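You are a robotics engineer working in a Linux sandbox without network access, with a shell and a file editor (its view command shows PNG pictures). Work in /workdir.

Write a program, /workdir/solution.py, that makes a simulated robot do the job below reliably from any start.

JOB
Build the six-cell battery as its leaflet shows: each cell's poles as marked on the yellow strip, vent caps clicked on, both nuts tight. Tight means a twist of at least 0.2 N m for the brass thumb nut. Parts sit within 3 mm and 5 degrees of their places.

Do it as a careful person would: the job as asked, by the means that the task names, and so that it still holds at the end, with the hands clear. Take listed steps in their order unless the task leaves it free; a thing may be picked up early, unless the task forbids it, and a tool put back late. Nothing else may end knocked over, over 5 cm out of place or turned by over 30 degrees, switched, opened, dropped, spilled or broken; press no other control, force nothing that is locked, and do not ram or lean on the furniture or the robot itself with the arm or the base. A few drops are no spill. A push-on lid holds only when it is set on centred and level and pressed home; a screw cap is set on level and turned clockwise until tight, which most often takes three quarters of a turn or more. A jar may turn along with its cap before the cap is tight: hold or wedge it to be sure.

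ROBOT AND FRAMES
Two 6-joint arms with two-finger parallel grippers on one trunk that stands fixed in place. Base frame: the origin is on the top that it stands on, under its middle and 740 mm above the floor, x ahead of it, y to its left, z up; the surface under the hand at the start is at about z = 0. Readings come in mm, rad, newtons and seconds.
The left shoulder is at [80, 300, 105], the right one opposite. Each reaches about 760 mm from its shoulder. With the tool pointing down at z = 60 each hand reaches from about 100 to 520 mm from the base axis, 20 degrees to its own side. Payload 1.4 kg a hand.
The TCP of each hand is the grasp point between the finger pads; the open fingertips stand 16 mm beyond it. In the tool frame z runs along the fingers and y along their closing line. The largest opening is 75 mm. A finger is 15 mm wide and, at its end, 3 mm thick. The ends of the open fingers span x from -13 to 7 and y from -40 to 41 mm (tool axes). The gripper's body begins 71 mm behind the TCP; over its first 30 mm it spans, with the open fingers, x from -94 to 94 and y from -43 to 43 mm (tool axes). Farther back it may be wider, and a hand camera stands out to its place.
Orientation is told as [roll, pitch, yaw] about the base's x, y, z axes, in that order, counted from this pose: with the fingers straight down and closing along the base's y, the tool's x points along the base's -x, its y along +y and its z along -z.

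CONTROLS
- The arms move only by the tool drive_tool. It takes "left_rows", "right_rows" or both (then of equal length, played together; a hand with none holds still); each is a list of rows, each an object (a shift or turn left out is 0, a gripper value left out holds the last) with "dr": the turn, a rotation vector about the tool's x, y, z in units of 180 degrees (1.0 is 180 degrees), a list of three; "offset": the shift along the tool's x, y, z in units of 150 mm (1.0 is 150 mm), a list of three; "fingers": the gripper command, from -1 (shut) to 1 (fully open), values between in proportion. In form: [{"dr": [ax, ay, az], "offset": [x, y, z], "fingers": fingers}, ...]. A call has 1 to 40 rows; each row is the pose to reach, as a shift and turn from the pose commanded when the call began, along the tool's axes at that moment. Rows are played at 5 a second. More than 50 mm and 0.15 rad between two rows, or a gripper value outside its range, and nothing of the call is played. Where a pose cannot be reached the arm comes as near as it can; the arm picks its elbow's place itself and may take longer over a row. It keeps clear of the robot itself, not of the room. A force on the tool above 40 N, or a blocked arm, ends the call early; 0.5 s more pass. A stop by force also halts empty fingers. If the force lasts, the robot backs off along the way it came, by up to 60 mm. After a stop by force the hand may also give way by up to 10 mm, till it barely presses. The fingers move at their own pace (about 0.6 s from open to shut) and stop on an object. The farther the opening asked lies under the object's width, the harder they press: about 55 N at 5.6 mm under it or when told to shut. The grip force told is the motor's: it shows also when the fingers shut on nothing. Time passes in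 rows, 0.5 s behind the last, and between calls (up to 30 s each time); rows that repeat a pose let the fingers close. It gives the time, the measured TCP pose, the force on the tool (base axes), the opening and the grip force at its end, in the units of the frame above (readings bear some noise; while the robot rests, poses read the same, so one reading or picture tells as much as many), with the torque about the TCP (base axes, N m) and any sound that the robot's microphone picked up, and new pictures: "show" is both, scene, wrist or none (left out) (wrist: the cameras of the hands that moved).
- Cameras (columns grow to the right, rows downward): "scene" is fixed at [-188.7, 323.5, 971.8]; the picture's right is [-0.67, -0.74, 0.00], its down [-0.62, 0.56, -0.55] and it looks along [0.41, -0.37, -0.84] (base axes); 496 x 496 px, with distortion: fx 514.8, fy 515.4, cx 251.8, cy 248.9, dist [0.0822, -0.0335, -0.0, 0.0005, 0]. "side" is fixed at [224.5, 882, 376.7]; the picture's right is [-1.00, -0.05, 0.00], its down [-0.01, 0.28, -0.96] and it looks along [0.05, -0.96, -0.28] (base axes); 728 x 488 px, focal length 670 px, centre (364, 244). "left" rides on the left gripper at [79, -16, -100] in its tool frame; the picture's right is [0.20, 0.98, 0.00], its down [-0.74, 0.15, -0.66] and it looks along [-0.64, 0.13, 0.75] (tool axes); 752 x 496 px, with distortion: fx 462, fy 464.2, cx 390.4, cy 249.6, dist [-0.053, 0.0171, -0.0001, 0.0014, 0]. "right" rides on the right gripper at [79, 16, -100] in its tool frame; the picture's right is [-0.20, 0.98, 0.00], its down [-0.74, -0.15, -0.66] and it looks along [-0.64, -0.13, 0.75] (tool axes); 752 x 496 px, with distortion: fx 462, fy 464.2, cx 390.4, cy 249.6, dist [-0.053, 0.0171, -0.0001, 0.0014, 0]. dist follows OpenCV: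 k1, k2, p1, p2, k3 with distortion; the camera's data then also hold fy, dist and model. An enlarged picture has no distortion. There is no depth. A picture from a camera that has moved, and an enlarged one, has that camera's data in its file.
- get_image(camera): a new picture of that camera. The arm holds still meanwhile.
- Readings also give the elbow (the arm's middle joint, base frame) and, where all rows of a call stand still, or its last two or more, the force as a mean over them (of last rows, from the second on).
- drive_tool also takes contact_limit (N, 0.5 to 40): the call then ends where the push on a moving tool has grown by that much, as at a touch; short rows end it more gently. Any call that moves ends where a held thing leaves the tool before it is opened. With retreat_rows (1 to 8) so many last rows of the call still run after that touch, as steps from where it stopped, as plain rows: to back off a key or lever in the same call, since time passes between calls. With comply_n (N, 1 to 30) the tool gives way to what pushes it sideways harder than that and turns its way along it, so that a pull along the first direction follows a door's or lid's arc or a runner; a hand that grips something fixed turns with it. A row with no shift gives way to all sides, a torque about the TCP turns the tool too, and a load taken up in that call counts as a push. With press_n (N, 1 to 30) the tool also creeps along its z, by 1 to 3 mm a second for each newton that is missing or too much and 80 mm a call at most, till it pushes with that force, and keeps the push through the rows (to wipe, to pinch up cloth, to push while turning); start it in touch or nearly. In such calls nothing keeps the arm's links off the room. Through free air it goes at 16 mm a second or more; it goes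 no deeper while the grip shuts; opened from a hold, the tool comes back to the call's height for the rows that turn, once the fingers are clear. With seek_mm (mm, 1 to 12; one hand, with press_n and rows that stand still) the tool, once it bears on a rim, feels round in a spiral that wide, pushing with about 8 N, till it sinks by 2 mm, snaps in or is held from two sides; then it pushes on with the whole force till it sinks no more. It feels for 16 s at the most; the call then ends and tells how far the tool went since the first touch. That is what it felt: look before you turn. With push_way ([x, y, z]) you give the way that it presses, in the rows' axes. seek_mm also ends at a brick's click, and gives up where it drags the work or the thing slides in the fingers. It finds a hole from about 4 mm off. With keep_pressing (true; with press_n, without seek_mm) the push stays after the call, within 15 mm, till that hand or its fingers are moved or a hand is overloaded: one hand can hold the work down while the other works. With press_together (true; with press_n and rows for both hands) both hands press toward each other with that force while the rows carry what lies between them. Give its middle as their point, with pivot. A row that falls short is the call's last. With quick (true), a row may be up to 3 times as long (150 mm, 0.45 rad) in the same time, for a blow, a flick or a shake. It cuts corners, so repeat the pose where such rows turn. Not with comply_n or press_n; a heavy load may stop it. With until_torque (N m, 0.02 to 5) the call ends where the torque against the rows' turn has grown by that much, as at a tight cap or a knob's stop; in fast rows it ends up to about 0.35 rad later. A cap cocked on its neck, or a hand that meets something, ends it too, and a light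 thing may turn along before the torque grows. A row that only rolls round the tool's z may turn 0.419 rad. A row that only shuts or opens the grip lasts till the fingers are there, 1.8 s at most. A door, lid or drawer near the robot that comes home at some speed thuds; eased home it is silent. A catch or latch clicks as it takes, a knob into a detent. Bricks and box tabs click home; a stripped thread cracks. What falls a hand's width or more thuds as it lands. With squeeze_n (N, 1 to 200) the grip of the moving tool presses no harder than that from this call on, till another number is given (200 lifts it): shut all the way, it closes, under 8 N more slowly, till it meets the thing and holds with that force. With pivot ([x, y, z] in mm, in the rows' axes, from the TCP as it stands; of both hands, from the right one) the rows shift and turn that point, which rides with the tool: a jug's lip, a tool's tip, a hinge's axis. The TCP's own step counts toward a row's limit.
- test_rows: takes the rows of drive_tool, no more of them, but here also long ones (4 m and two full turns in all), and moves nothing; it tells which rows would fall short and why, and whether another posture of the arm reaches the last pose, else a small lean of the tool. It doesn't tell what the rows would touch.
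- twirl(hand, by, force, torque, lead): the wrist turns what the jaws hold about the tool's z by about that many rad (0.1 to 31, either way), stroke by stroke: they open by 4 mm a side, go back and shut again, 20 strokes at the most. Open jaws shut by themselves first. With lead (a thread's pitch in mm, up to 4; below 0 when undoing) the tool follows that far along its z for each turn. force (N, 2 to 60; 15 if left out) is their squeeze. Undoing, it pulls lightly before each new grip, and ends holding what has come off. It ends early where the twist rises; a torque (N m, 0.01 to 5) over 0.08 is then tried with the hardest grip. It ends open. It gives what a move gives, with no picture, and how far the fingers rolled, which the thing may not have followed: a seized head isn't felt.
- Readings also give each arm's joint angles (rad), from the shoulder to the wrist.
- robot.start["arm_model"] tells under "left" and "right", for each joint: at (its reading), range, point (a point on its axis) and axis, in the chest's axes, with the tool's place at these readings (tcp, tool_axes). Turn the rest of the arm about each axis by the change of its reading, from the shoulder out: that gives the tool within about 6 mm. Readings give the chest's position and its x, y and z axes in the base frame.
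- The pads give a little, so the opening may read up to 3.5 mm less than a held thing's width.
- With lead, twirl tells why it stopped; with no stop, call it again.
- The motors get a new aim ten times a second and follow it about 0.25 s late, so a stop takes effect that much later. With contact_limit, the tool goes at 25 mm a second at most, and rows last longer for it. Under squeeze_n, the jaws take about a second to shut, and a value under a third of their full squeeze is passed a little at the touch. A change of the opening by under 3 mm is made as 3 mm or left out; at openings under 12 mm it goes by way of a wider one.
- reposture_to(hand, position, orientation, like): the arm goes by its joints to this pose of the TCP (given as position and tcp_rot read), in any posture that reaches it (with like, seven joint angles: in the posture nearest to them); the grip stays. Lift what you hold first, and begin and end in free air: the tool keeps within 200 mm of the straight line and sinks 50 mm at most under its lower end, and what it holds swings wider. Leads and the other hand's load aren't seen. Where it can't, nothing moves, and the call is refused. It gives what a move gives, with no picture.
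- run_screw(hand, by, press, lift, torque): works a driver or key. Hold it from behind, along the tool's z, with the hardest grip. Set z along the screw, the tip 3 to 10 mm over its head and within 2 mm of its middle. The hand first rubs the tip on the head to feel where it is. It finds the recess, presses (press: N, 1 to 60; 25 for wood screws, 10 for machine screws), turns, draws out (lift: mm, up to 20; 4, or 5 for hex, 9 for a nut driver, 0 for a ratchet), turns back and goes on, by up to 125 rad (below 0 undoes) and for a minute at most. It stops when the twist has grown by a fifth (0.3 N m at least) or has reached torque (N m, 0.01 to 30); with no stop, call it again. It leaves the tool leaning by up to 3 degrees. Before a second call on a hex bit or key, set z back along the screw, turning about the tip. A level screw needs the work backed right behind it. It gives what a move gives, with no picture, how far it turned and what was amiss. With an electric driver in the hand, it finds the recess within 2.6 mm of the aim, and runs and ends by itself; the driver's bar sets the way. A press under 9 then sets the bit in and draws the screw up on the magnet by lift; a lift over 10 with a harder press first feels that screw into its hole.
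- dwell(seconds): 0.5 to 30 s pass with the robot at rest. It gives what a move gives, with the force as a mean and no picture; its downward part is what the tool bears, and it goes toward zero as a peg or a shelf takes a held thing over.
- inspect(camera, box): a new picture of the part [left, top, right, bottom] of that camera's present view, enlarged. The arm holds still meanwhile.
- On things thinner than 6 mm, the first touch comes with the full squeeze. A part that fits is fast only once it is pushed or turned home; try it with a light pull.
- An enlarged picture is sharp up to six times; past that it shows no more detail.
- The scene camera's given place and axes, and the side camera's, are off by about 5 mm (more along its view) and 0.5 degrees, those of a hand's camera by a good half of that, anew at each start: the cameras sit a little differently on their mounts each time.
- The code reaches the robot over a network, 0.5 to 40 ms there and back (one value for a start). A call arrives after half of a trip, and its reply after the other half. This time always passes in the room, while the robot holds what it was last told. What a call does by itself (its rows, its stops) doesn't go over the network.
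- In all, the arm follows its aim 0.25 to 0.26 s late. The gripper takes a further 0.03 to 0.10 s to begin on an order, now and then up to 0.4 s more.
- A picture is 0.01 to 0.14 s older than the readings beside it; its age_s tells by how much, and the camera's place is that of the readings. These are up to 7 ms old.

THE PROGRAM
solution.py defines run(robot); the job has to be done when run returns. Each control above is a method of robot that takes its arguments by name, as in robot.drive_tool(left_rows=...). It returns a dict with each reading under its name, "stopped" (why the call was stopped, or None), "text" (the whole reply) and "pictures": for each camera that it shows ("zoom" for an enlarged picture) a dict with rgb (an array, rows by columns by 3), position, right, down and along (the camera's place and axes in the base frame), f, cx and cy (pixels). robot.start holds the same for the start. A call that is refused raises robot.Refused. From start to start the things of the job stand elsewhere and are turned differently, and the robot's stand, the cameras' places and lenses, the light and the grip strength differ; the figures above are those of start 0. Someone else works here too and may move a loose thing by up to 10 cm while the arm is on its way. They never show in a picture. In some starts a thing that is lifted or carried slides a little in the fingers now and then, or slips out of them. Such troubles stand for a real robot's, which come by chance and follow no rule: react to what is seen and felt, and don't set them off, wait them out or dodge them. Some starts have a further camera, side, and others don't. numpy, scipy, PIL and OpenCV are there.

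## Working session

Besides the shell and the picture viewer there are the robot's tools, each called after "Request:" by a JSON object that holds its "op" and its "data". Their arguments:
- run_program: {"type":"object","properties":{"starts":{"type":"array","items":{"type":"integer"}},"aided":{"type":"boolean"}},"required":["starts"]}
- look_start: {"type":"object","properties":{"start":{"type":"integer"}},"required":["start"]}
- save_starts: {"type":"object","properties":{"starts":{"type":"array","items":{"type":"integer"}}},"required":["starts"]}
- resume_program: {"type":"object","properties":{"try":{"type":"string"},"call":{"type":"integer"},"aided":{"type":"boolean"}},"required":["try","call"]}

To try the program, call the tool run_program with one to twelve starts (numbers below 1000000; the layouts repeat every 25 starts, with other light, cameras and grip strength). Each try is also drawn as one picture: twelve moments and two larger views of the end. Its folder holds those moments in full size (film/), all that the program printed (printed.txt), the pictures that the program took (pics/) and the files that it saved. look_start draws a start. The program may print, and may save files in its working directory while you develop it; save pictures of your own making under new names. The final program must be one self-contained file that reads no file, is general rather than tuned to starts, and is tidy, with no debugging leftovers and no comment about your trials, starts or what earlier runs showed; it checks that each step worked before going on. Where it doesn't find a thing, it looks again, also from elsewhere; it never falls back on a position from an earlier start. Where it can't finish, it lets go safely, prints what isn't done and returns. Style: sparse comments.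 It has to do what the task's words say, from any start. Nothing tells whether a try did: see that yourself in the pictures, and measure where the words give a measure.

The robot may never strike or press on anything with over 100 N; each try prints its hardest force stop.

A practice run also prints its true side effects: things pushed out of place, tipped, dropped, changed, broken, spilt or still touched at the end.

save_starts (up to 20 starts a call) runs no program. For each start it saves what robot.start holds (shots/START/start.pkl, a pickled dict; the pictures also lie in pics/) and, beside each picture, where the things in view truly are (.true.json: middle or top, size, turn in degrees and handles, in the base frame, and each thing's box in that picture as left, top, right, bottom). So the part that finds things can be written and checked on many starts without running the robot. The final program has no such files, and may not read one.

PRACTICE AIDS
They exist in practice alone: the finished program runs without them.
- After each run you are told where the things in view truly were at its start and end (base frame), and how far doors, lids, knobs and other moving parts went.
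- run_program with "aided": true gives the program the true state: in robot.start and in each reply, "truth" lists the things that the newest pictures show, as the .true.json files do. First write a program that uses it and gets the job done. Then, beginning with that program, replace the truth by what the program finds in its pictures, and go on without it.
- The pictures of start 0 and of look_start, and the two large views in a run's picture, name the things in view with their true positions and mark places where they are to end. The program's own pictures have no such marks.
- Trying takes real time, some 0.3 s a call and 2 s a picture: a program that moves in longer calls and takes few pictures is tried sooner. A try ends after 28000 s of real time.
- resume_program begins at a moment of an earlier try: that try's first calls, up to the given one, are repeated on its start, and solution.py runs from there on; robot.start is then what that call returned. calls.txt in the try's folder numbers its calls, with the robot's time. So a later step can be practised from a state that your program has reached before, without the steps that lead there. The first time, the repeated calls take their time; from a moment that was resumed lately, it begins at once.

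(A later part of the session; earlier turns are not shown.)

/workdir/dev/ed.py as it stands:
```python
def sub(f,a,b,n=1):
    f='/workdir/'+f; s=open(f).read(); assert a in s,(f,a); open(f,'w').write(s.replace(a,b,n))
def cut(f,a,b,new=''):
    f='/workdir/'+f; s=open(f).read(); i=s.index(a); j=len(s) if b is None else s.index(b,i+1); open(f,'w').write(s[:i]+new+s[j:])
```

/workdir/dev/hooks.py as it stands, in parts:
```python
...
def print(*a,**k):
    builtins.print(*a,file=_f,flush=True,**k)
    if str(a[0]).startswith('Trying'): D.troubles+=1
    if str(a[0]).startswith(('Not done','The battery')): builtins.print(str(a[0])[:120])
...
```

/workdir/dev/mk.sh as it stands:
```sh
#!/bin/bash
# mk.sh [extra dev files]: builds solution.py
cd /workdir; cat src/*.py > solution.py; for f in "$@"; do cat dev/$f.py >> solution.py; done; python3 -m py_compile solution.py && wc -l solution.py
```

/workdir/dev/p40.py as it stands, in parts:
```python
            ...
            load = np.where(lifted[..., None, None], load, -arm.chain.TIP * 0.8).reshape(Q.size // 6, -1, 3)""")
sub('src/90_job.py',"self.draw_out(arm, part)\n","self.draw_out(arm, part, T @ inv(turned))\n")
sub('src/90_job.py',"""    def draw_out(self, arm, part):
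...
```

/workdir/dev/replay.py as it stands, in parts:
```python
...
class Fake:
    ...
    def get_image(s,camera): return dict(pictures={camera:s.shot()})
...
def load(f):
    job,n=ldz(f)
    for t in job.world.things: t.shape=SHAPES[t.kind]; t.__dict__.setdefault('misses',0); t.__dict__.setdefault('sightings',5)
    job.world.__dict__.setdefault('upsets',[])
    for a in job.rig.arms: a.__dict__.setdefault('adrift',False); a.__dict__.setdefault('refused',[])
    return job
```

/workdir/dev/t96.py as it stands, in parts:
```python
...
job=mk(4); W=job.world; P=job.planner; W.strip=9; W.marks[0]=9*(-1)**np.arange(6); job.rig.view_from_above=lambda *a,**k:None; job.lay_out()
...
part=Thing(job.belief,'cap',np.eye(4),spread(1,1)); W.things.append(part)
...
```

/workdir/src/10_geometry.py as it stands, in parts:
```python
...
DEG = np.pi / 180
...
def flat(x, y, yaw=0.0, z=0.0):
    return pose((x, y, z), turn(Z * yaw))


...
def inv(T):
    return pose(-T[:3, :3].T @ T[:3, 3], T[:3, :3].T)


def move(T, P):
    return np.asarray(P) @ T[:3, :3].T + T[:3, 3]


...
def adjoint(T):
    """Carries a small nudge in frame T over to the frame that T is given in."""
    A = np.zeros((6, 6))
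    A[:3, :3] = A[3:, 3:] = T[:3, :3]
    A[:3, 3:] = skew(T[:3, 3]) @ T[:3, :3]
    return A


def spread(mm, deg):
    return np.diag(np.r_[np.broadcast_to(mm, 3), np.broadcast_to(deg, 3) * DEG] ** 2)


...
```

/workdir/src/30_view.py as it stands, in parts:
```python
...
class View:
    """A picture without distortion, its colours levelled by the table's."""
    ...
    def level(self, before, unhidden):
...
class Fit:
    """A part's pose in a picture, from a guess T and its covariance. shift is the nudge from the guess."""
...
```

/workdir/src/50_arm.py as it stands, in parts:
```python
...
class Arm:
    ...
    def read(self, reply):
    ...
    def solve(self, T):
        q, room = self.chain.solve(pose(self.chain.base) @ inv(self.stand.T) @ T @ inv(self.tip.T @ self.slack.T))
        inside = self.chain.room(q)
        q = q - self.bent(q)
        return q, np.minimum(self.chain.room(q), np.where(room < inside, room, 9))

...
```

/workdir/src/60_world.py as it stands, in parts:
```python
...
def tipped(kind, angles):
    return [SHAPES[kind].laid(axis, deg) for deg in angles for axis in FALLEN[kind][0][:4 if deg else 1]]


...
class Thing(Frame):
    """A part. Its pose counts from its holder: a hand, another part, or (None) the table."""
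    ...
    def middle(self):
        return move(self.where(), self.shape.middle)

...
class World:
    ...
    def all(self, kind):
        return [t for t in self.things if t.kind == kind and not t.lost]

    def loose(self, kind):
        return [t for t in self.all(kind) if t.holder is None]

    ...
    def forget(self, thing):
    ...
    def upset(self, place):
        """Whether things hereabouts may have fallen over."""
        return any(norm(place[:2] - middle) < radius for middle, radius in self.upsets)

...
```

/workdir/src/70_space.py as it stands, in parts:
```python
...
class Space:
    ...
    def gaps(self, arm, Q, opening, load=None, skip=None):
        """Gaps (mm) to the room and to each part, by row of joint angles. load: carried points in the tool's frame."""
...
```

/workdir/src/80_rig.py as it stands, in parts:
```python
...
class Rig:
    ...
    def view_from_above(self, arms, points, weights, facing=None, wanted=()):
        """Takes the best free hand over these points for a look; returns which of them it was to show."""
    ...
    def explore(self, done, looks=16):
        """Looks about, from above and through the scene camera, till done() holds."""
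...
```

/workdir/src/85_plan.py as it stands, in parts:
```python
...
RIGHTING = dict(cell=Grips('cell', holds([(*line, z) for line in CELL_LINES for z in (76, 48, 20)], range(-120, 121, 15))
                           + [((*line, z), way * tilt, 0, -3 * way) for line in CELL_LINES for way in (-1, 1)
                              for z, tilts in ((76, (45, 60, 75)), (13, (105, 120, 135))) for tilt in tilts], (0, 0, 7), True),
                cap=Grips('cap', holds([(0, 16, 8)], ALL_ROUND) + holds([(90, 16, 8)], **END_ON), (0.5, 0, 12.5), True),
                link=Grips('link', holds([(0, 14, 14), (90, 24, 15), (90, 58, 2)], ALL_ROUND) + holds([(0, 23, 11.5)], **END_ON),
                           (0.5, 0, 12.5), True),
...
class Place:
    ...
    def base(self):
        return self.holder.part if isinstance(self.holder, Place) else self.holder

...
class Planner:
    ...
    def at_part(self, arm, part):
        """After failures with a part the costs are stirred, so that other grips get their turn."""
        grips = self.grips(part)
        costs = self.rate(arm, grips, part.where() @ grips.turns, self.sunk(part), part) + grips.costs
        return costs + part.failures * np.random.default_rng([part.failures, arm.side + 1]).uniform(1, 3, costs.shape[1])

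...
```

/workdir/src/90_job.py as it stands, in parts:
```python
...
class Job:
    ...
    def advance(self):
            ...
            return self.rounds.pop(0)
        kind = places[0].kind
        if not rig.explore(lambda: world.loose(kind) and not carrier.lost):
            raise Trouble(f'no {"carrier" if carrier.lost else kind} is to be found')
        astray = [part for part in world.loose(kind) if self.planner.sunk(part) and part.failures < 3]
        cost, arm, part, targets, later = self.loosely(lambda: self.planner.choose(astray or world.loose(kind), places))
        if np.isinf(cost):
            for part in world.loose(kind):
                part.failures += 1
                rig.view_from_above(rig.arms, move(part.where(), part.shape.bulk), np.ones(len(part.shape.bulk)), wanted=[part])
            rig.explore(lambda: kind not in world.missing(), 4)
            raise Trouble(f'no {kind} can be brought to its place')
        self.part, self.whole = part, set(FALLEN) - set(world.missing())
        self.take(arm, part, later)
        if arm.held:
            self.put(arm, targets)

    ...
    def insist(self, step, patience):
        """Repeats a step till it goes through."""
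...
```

View /workdir/dev/m2.png

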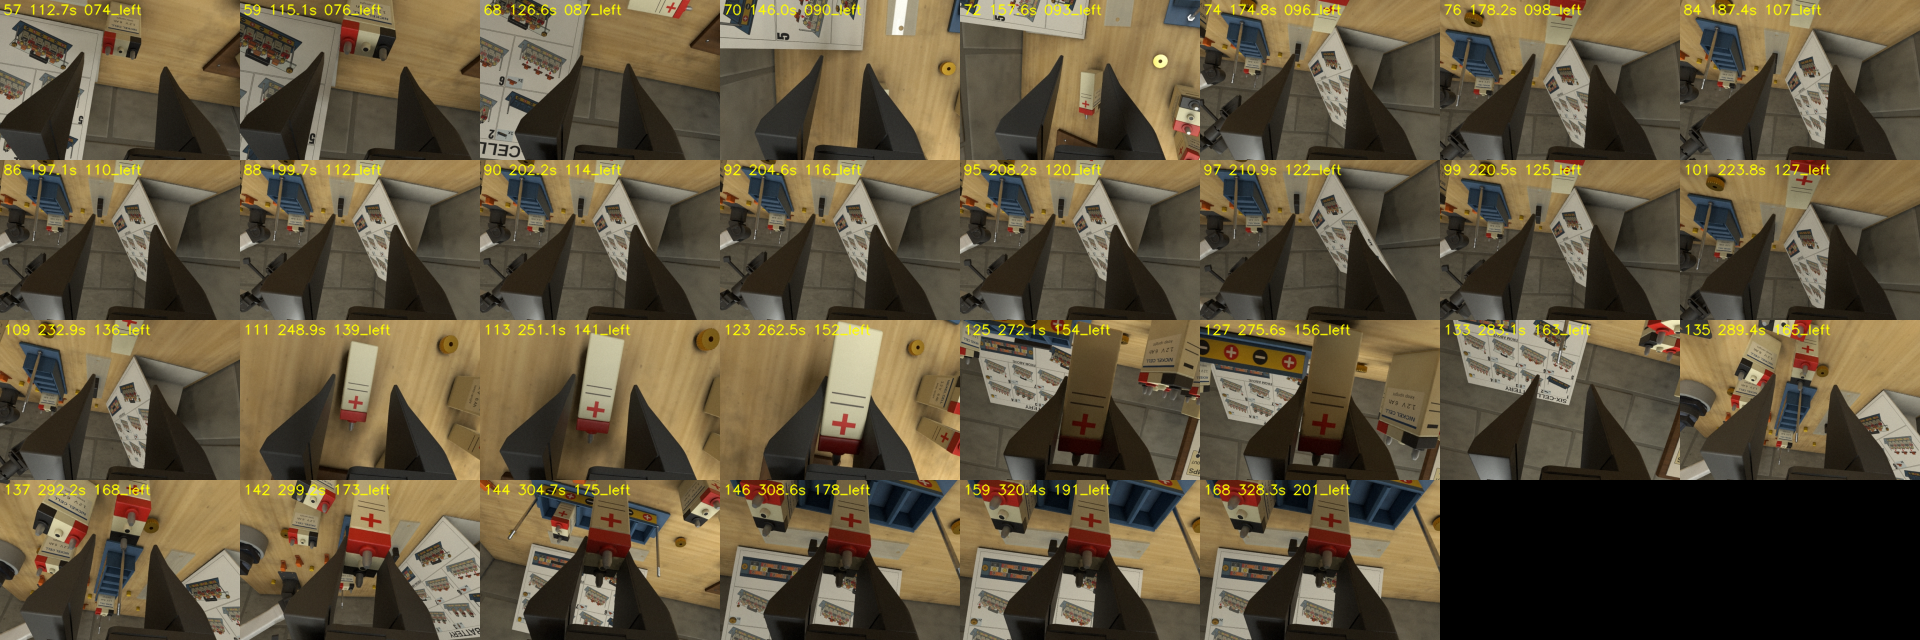

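View /workdir/dev/m1.png

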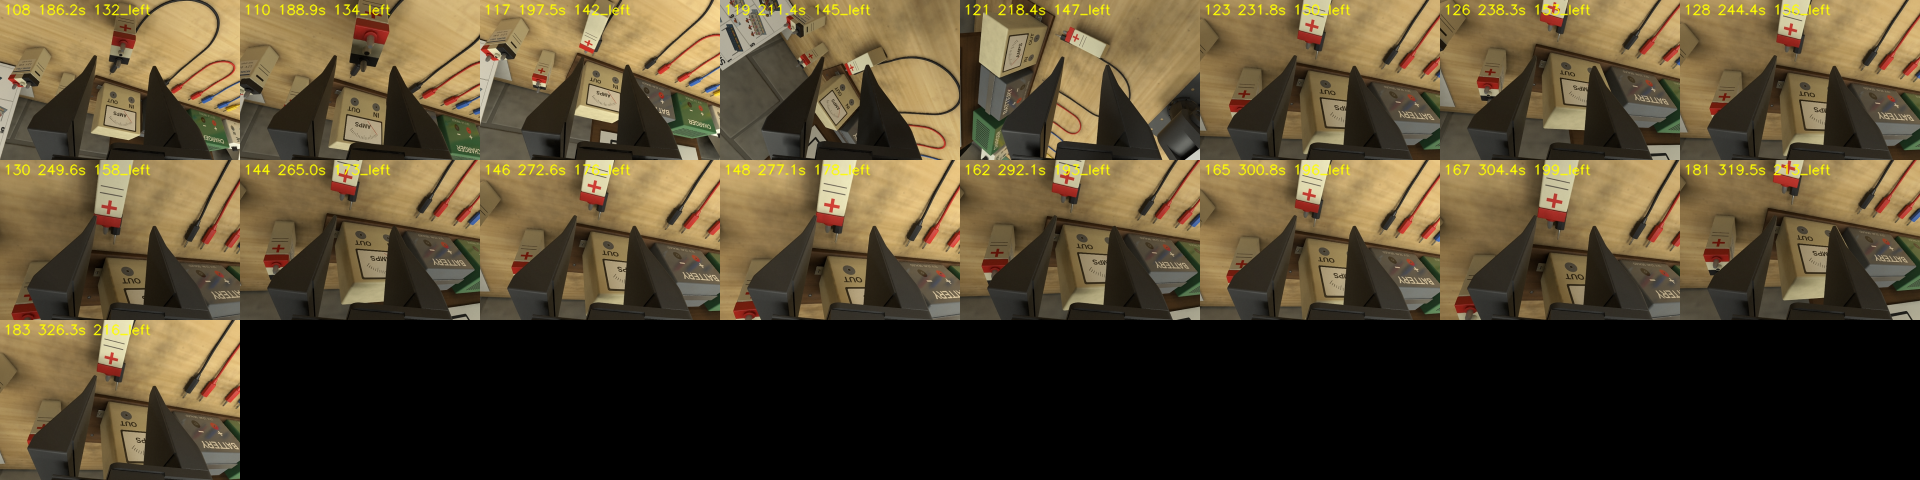

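```bash
cd /workdir && export OMP_NUM_THREADS=1 && cat > dev/t97.py <<'EOF'
src=open('/workdir/dev/t96.py').read().split("rest=tipped")[0]; exec(src)
cover=W.all('cover')[0]; true=cover.T.copy(); rel=[]
for n,uv in (('587',(282,205)),('593',(530,60)),('598',(632,175)),('572',(378,290))):
    f=f'/workdir/runs/057_start279/pics/{n}_right'; j=json.load(open(f+'.json')); j['rgb']=cv2.imread(f+'.png')[:,:,::-1]
    v=View(j); v.level(None,v.clear); eye=v.given
    fc=Fit(v,cover.shape,inv(eye)@true,adjoint(inv(true)@eye)@spread(8,2.5)@adjoint(inv(true)@eye).T); eye=true@inv(fc.T)
    best=None
    for yaw in (5,185,95,275,45,135,225,315):
        T=flat(0,0,yaw*DEG)@tipped('cap',[90])[0]; T[:3,3]+=np.array([450,-114,15])-move(T,part.shape.middle)
        fit=Fit(v,part.shape,inv(eye)@T,spread(4,14),[(cover.shape,fc.T)])
        if best is None or fit.score>best.score: best=fit
    T=eye@best.T; print(n,'%.2f %.2f'%(fc.score,best.score),move(T,part.shape.middle),T[:3,2],end=' ')
    part.T=T
    for spare in (4,1,-7):
        P.spare=spare
        if spare<0:
            g=RIGHTING['cap']; arm=job.rig.arms[1]; tools=((T@g.turns)[:,None]@g.poses).reshape(-1,4,4); w=np.tile(g.widths,len(g.turns)); Q,room=arm.solve(tools); ok=(room>0.06)&(abs(tools[:,2,1])<.72)&(tools[:,2,2]<-.2)
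            print('best gaps',np.sort(job.space.gaps(arm,Q[ok],w[ok]+1,skip=part).min(1))[::-1][[0,10,40]].round(1))
        else: print(spare,[int(np.isfinite(P.at_part(a,part)).sum()) for a in job.rig.arms],end=' ')
EOF
PYTHONPATH=$PYTHONPATH:dev timeout 150 python3 dev/t97.py
```

```text
[('leaflet', [621.0, -113.0]), ('carrier', [354.0, -104.0]), ('cover', [467.0, -62.0])] [467. -62.   0.] 5.0
587 0.68 0.93 [ 451.31 -114.67    8.97] [-0.07  0.99 -0.11] 4 [0, 0] 1 [0, 3] best gaps [ -2.1  -5.8 -18.6]
593 0.82 0.92 [ 451.38 -112.51   13.01] [ 0.24 -0.93 -0.27] 4 [0, 1] 1 [0, 4] best gaps [ -0.7  -5.6 -12.4]
598 0.63 0.90 [ 450.53 -112.61   14.41] [-0.94 -0.26 -0.23] 4 [0, 24] 1 [0, 31] best gaps [ 1.  -0.1 -8.1]
572 0.82 0.90 [ 450.51 -115.01    8.5 ] [-0.02 -0.99  0.16] 4 [0, 2] 1 [0, 7] best gaps [ -1.   -4.2 -18.7]
```

```bash
cd /workdir && cat > dev/p42.py <<'EOF'
from ed import sub
sub('src/90_job.py',"""                part.failures += 1
                rig.view_from_above(""","""                part.failures += 1
                if part.failures % 4 == 3 and world.upset(part.middle()):  # it may lie otherwise than believed
                    world.forget(part)
                rig.view_from_above(""")
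EOF
cd dev && python3 p42.py && cd .. && cat > dev/r_t.py <<'EOF'
def run(robot):
    D.verbose=False; D.save=False; t0=time.time()
    first=pickle.load(open('/workdir/shots/279/start.pkl','rb'))
    class Timed(Spy):
        def __getattr__(s,k):
            if time.time()-t0>520: raise SystemError('time')
            return Spy.__getattr__(s,k)
    spy=Timed(robot); spy.start=dict(robot.start,arm_model=first['arm_model'],pictures=dict(scene=robot.get_image(camera='scene')['pictures']['scene'],left=first['pictures']['left'],right=first['pictures']['right']))
    spy.start.setdefault('chest position',first['chest position'])
    job=Job(spy); W=job.world; rig=job.rig
    try:
        for a in rig.arms: a.opening=40.; rig.robot.reposture_to(**a.posture)
        rig.explore0=rig.explore; rig.explore=lambda done,looks=16: rig.explore0(lambda:W.all('carrier'),looks)
        find=W.find; W.find=lambda v,c,kinds:find(v,c,[k for k in kinds if k not in('cell','cap')])
        job.insist(rig.survey,3); job.insist(job.lay_out,3); del rig.explore, rig.explore0, W.find
        for k in job.steps[0]+job.steps[1]+job.steps[2][1:]:
            t=Thing(job.belief,k.kind,k.T.copy(),spread(.7,.7)); t.holder=k.base(); t.sightings=5; W.things.append(t); k.part=t
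        W.upsets=[(np.array([450.,-114]),60)]; job.whole=set()
        rig.explore(lambda:W.loose('cap'),5)
        cap=W.loose('cap')[0]; print('CAP',cap.middle(),cap.T[:3,2],time.time()-t0)
        choose=Planner.choose; Planner.choose=lambda s,parts,places:(np.inf,)*5 if cap in parts else choose(s,parts,places)
        cap.failures=2
        for _ in range(4):
            if job.steps[2][0].part: break
            job.insist(job.advance,12)
    except Exception: print(traceback.format_exc())
    builtins.print(bool(job.steps and job.steps[2][0].part),D.n,D.troubles)
EOF
dev/mk.sh hooks r_t
```

```text
2722 solution.py
```

Request:
{"op": "save_starts", "data": {"starts": [279]}}

```text
shots/279: start.pkl, pics/000_scene.true.json, pics/000_right.true.json, pics/000_left.true.json, pics/000_side.true.json
```

Request:
{"op": "resume_program", "data": {"try": "057_start279", "call": 548}}

```text
start 279: the program ran to its end; ended at 1107 s after 62 calls; force stops 0; side effects: none; picture: runs/059_start279/film.png
truly, at the start (base frame, mm): blue cell carrier middle [354.0, -104.0, 72.0], turned -88.0 degrees; wet cell middle [324.0, 335.0, 53.0], turned 72.0 degrees; wet cell middle [407.0, 152.0, 53.0], turned 16.0 degrees; wet cell middle [498.0, 184.0, 53.0], turned -38.0 degrees; wet cell middle [198.0, -3.0, 53.0], turned 17.0 degrees; wet cell middle [561.0, 268.0, 53.0], turned -20.0 degrees; wet cell middle [459.0, 268.0, 53.0], turned -78.0 degrees; cell link middle [448.0, -281.0, 12.0], turned -41.0 degrees; cell link middle [188.0, -490.0, 12.0], turned -7.0 degrees; cell link middle [576.0, -453.0, 12.0], turned -4.0 degrees; cell link middle [121.0, -41.0, 12.0], turned -160.0 degrees; cell link middle [140.0, -184.0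, 12.0], turned -57.0 degrees; clear cover middle [467.0, -62.0, 20.0], turned -88.0 degrees; vent cap middle [528.0, -411.0, 8.0], turned 92.0 degrees; vent cap middle [231.0, -305.0, 8.0], turned 39.0 degrees; vent cap middle [484.0, -389.0, 8.0], turned -143.0 degrees
truly, at the end (base frame, mm): blue cell carrier middle [354.0, -104.0, 72.0], turned -88.0 degrees; wet cell middle [355.0, -167.0, 61.0], turned -88.0 degrees; wet cell middle [352.0, -42.0, 61.0], turned 92.0 degrees; wet cell middle [357.0, -209.0, 61.0], turned 92.0 degrees; wet cell middle [350.0, 1.0, 61.0], turned -88.0 degrees; wet cell middle [354.0, -125.0, 61.0], turned 92.0 degrees; wet cell middle [353.0, -83.0, 61.0], turned -88.0 degrees; cell link middle [448.0, -281.0, 12.0], turned -41.0 degrees; cell link middle [188.0, -490.0, 12.0], turned -7.0 degrees; cell link middle [576.0, -453.0, 12.0], turned -4.0 degrees; cell link middle [121.0, -41.0, 12.0], turned -160.0 degrees; cell link middle [140.0, -184.0, 12.0], turned -57.0 degrees; clear cover middle [467.0, -62.0, 20.0], turned -88.0 degrees; vent cap middle [354.0, -125.0, 106.0], turned 160.0 degrees; vent cap middle [357.0, -209.0, 106.0], turned 101.0 degrees; vent cap middle [450.0, -114.0, 16.0], turned -85.0 degrees
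False 61 0
```

```bash
cd /workdir && cp bak/solution_057.py solution.py; d=$(ls -d runs/*_start279 | tail -1); echo $d; grep -v "look" $d/log.txt | cut -c1-200 | tail -70
```

```text
runs/059_start279
   found leaflet [648. -92.] z 132 up [-0.5   0.    0.87] 0.85 call 13
   found cover [495. -63.] z 20 up [ 0. -0.  1.] 0.88 call 13
   found link [ 472. -283.] z 11 up [-0.  0.  1.] 0.82 call 13
   found link [ 207. -492.] z 11 up [-0.  0.  1.] 0.79 call 13
   found link [ 601. -456.] z 11 up [ 0. -0.  1.] 0.84 call 13
   found nut [291.  90.] z 8 up [0. 0. 1.] 0.83 call 13
   found nut [379. 268.] z 8 up [0. 0. 1.] 0.89 call 14
   forget link [ 448.91 -284.77    0.  ]
   found nut [ 436. -332.] z 8 up [ 0. -0.  1.] 0.65 call 25
   forget nut [ 436.97 -332.21   -0.  ]
   found link [ 141. -186.] z 11 up [-0.  0.  1.] 0.91 call 27
   found link [ 450. -284.] z 11 up [-0.  0.  1.] 0.77 call 27
   found nut [427. -46.] z 8 up [0. 0. 1.] 0.67 call 36
   forget nut [426.01 -45.94  -0.  ]
   found carrier [ 355. -106.] z 71 up [ 0. -0.  1.] 0.65 call 41
   found link [120. -43.] z 11 up [-0. -0.  1.] 0.85 call 47
Traceback (most recent call last):
  File "solution.py", line 2715, in run
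    cap=W.loose('cap')[0]; print('CAP',cap.middle(),cap.T[:3,2],time.time()-t0)
        ~~~~~~~~~~~~~~^^^
IndexError: list index out of range
```

```bash
cd /workdir && cp bak/src_n/*.py src/ && dev/mk.sh && cmp solution.py runs/057_start299/solution.py && echo same && grep -nE "pickle|open\(|truth|/workdir|D\.n" solution.py; grep -n "^import\|^from\|^def run" solution.py; for d in runs/056_start{282,276,284,290} runs/057_start*; do echo $d slips $(grep -c "left the tool" $d/printed.txt) force $(grep -c "passed its limit" $d/printed.txt) $(tail -1 $d/printed.txt | cut -c1-30); done
```

```text
2553 solution.py
same
2:import itertools
4:import cv2
5:import numpy as np
2547:def run(robot):
runs/056_start282 slips 1 force 0 The battery is built.
runs/056_start276 slips 0 force 0 The battery is built.
runs/056_start284 slips 0 force 0 The battery is built.
runs/056_start290 slips 0 force 0 The battery is built.
runs/057_start275 slips 0 force 0 The battery is built.
runs/057_start279 slips 3 force 0 Not done: vent cap 1 is not in
runs/057_start285 slips 1 force 0 The battery is built.
runs/057_start287 slips 1 force 2 The battery is built.
runs/057_start299 slips 4 force 2 The battery is built.
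runs/057_start317 slips 3 force 0 The battery is built.
```

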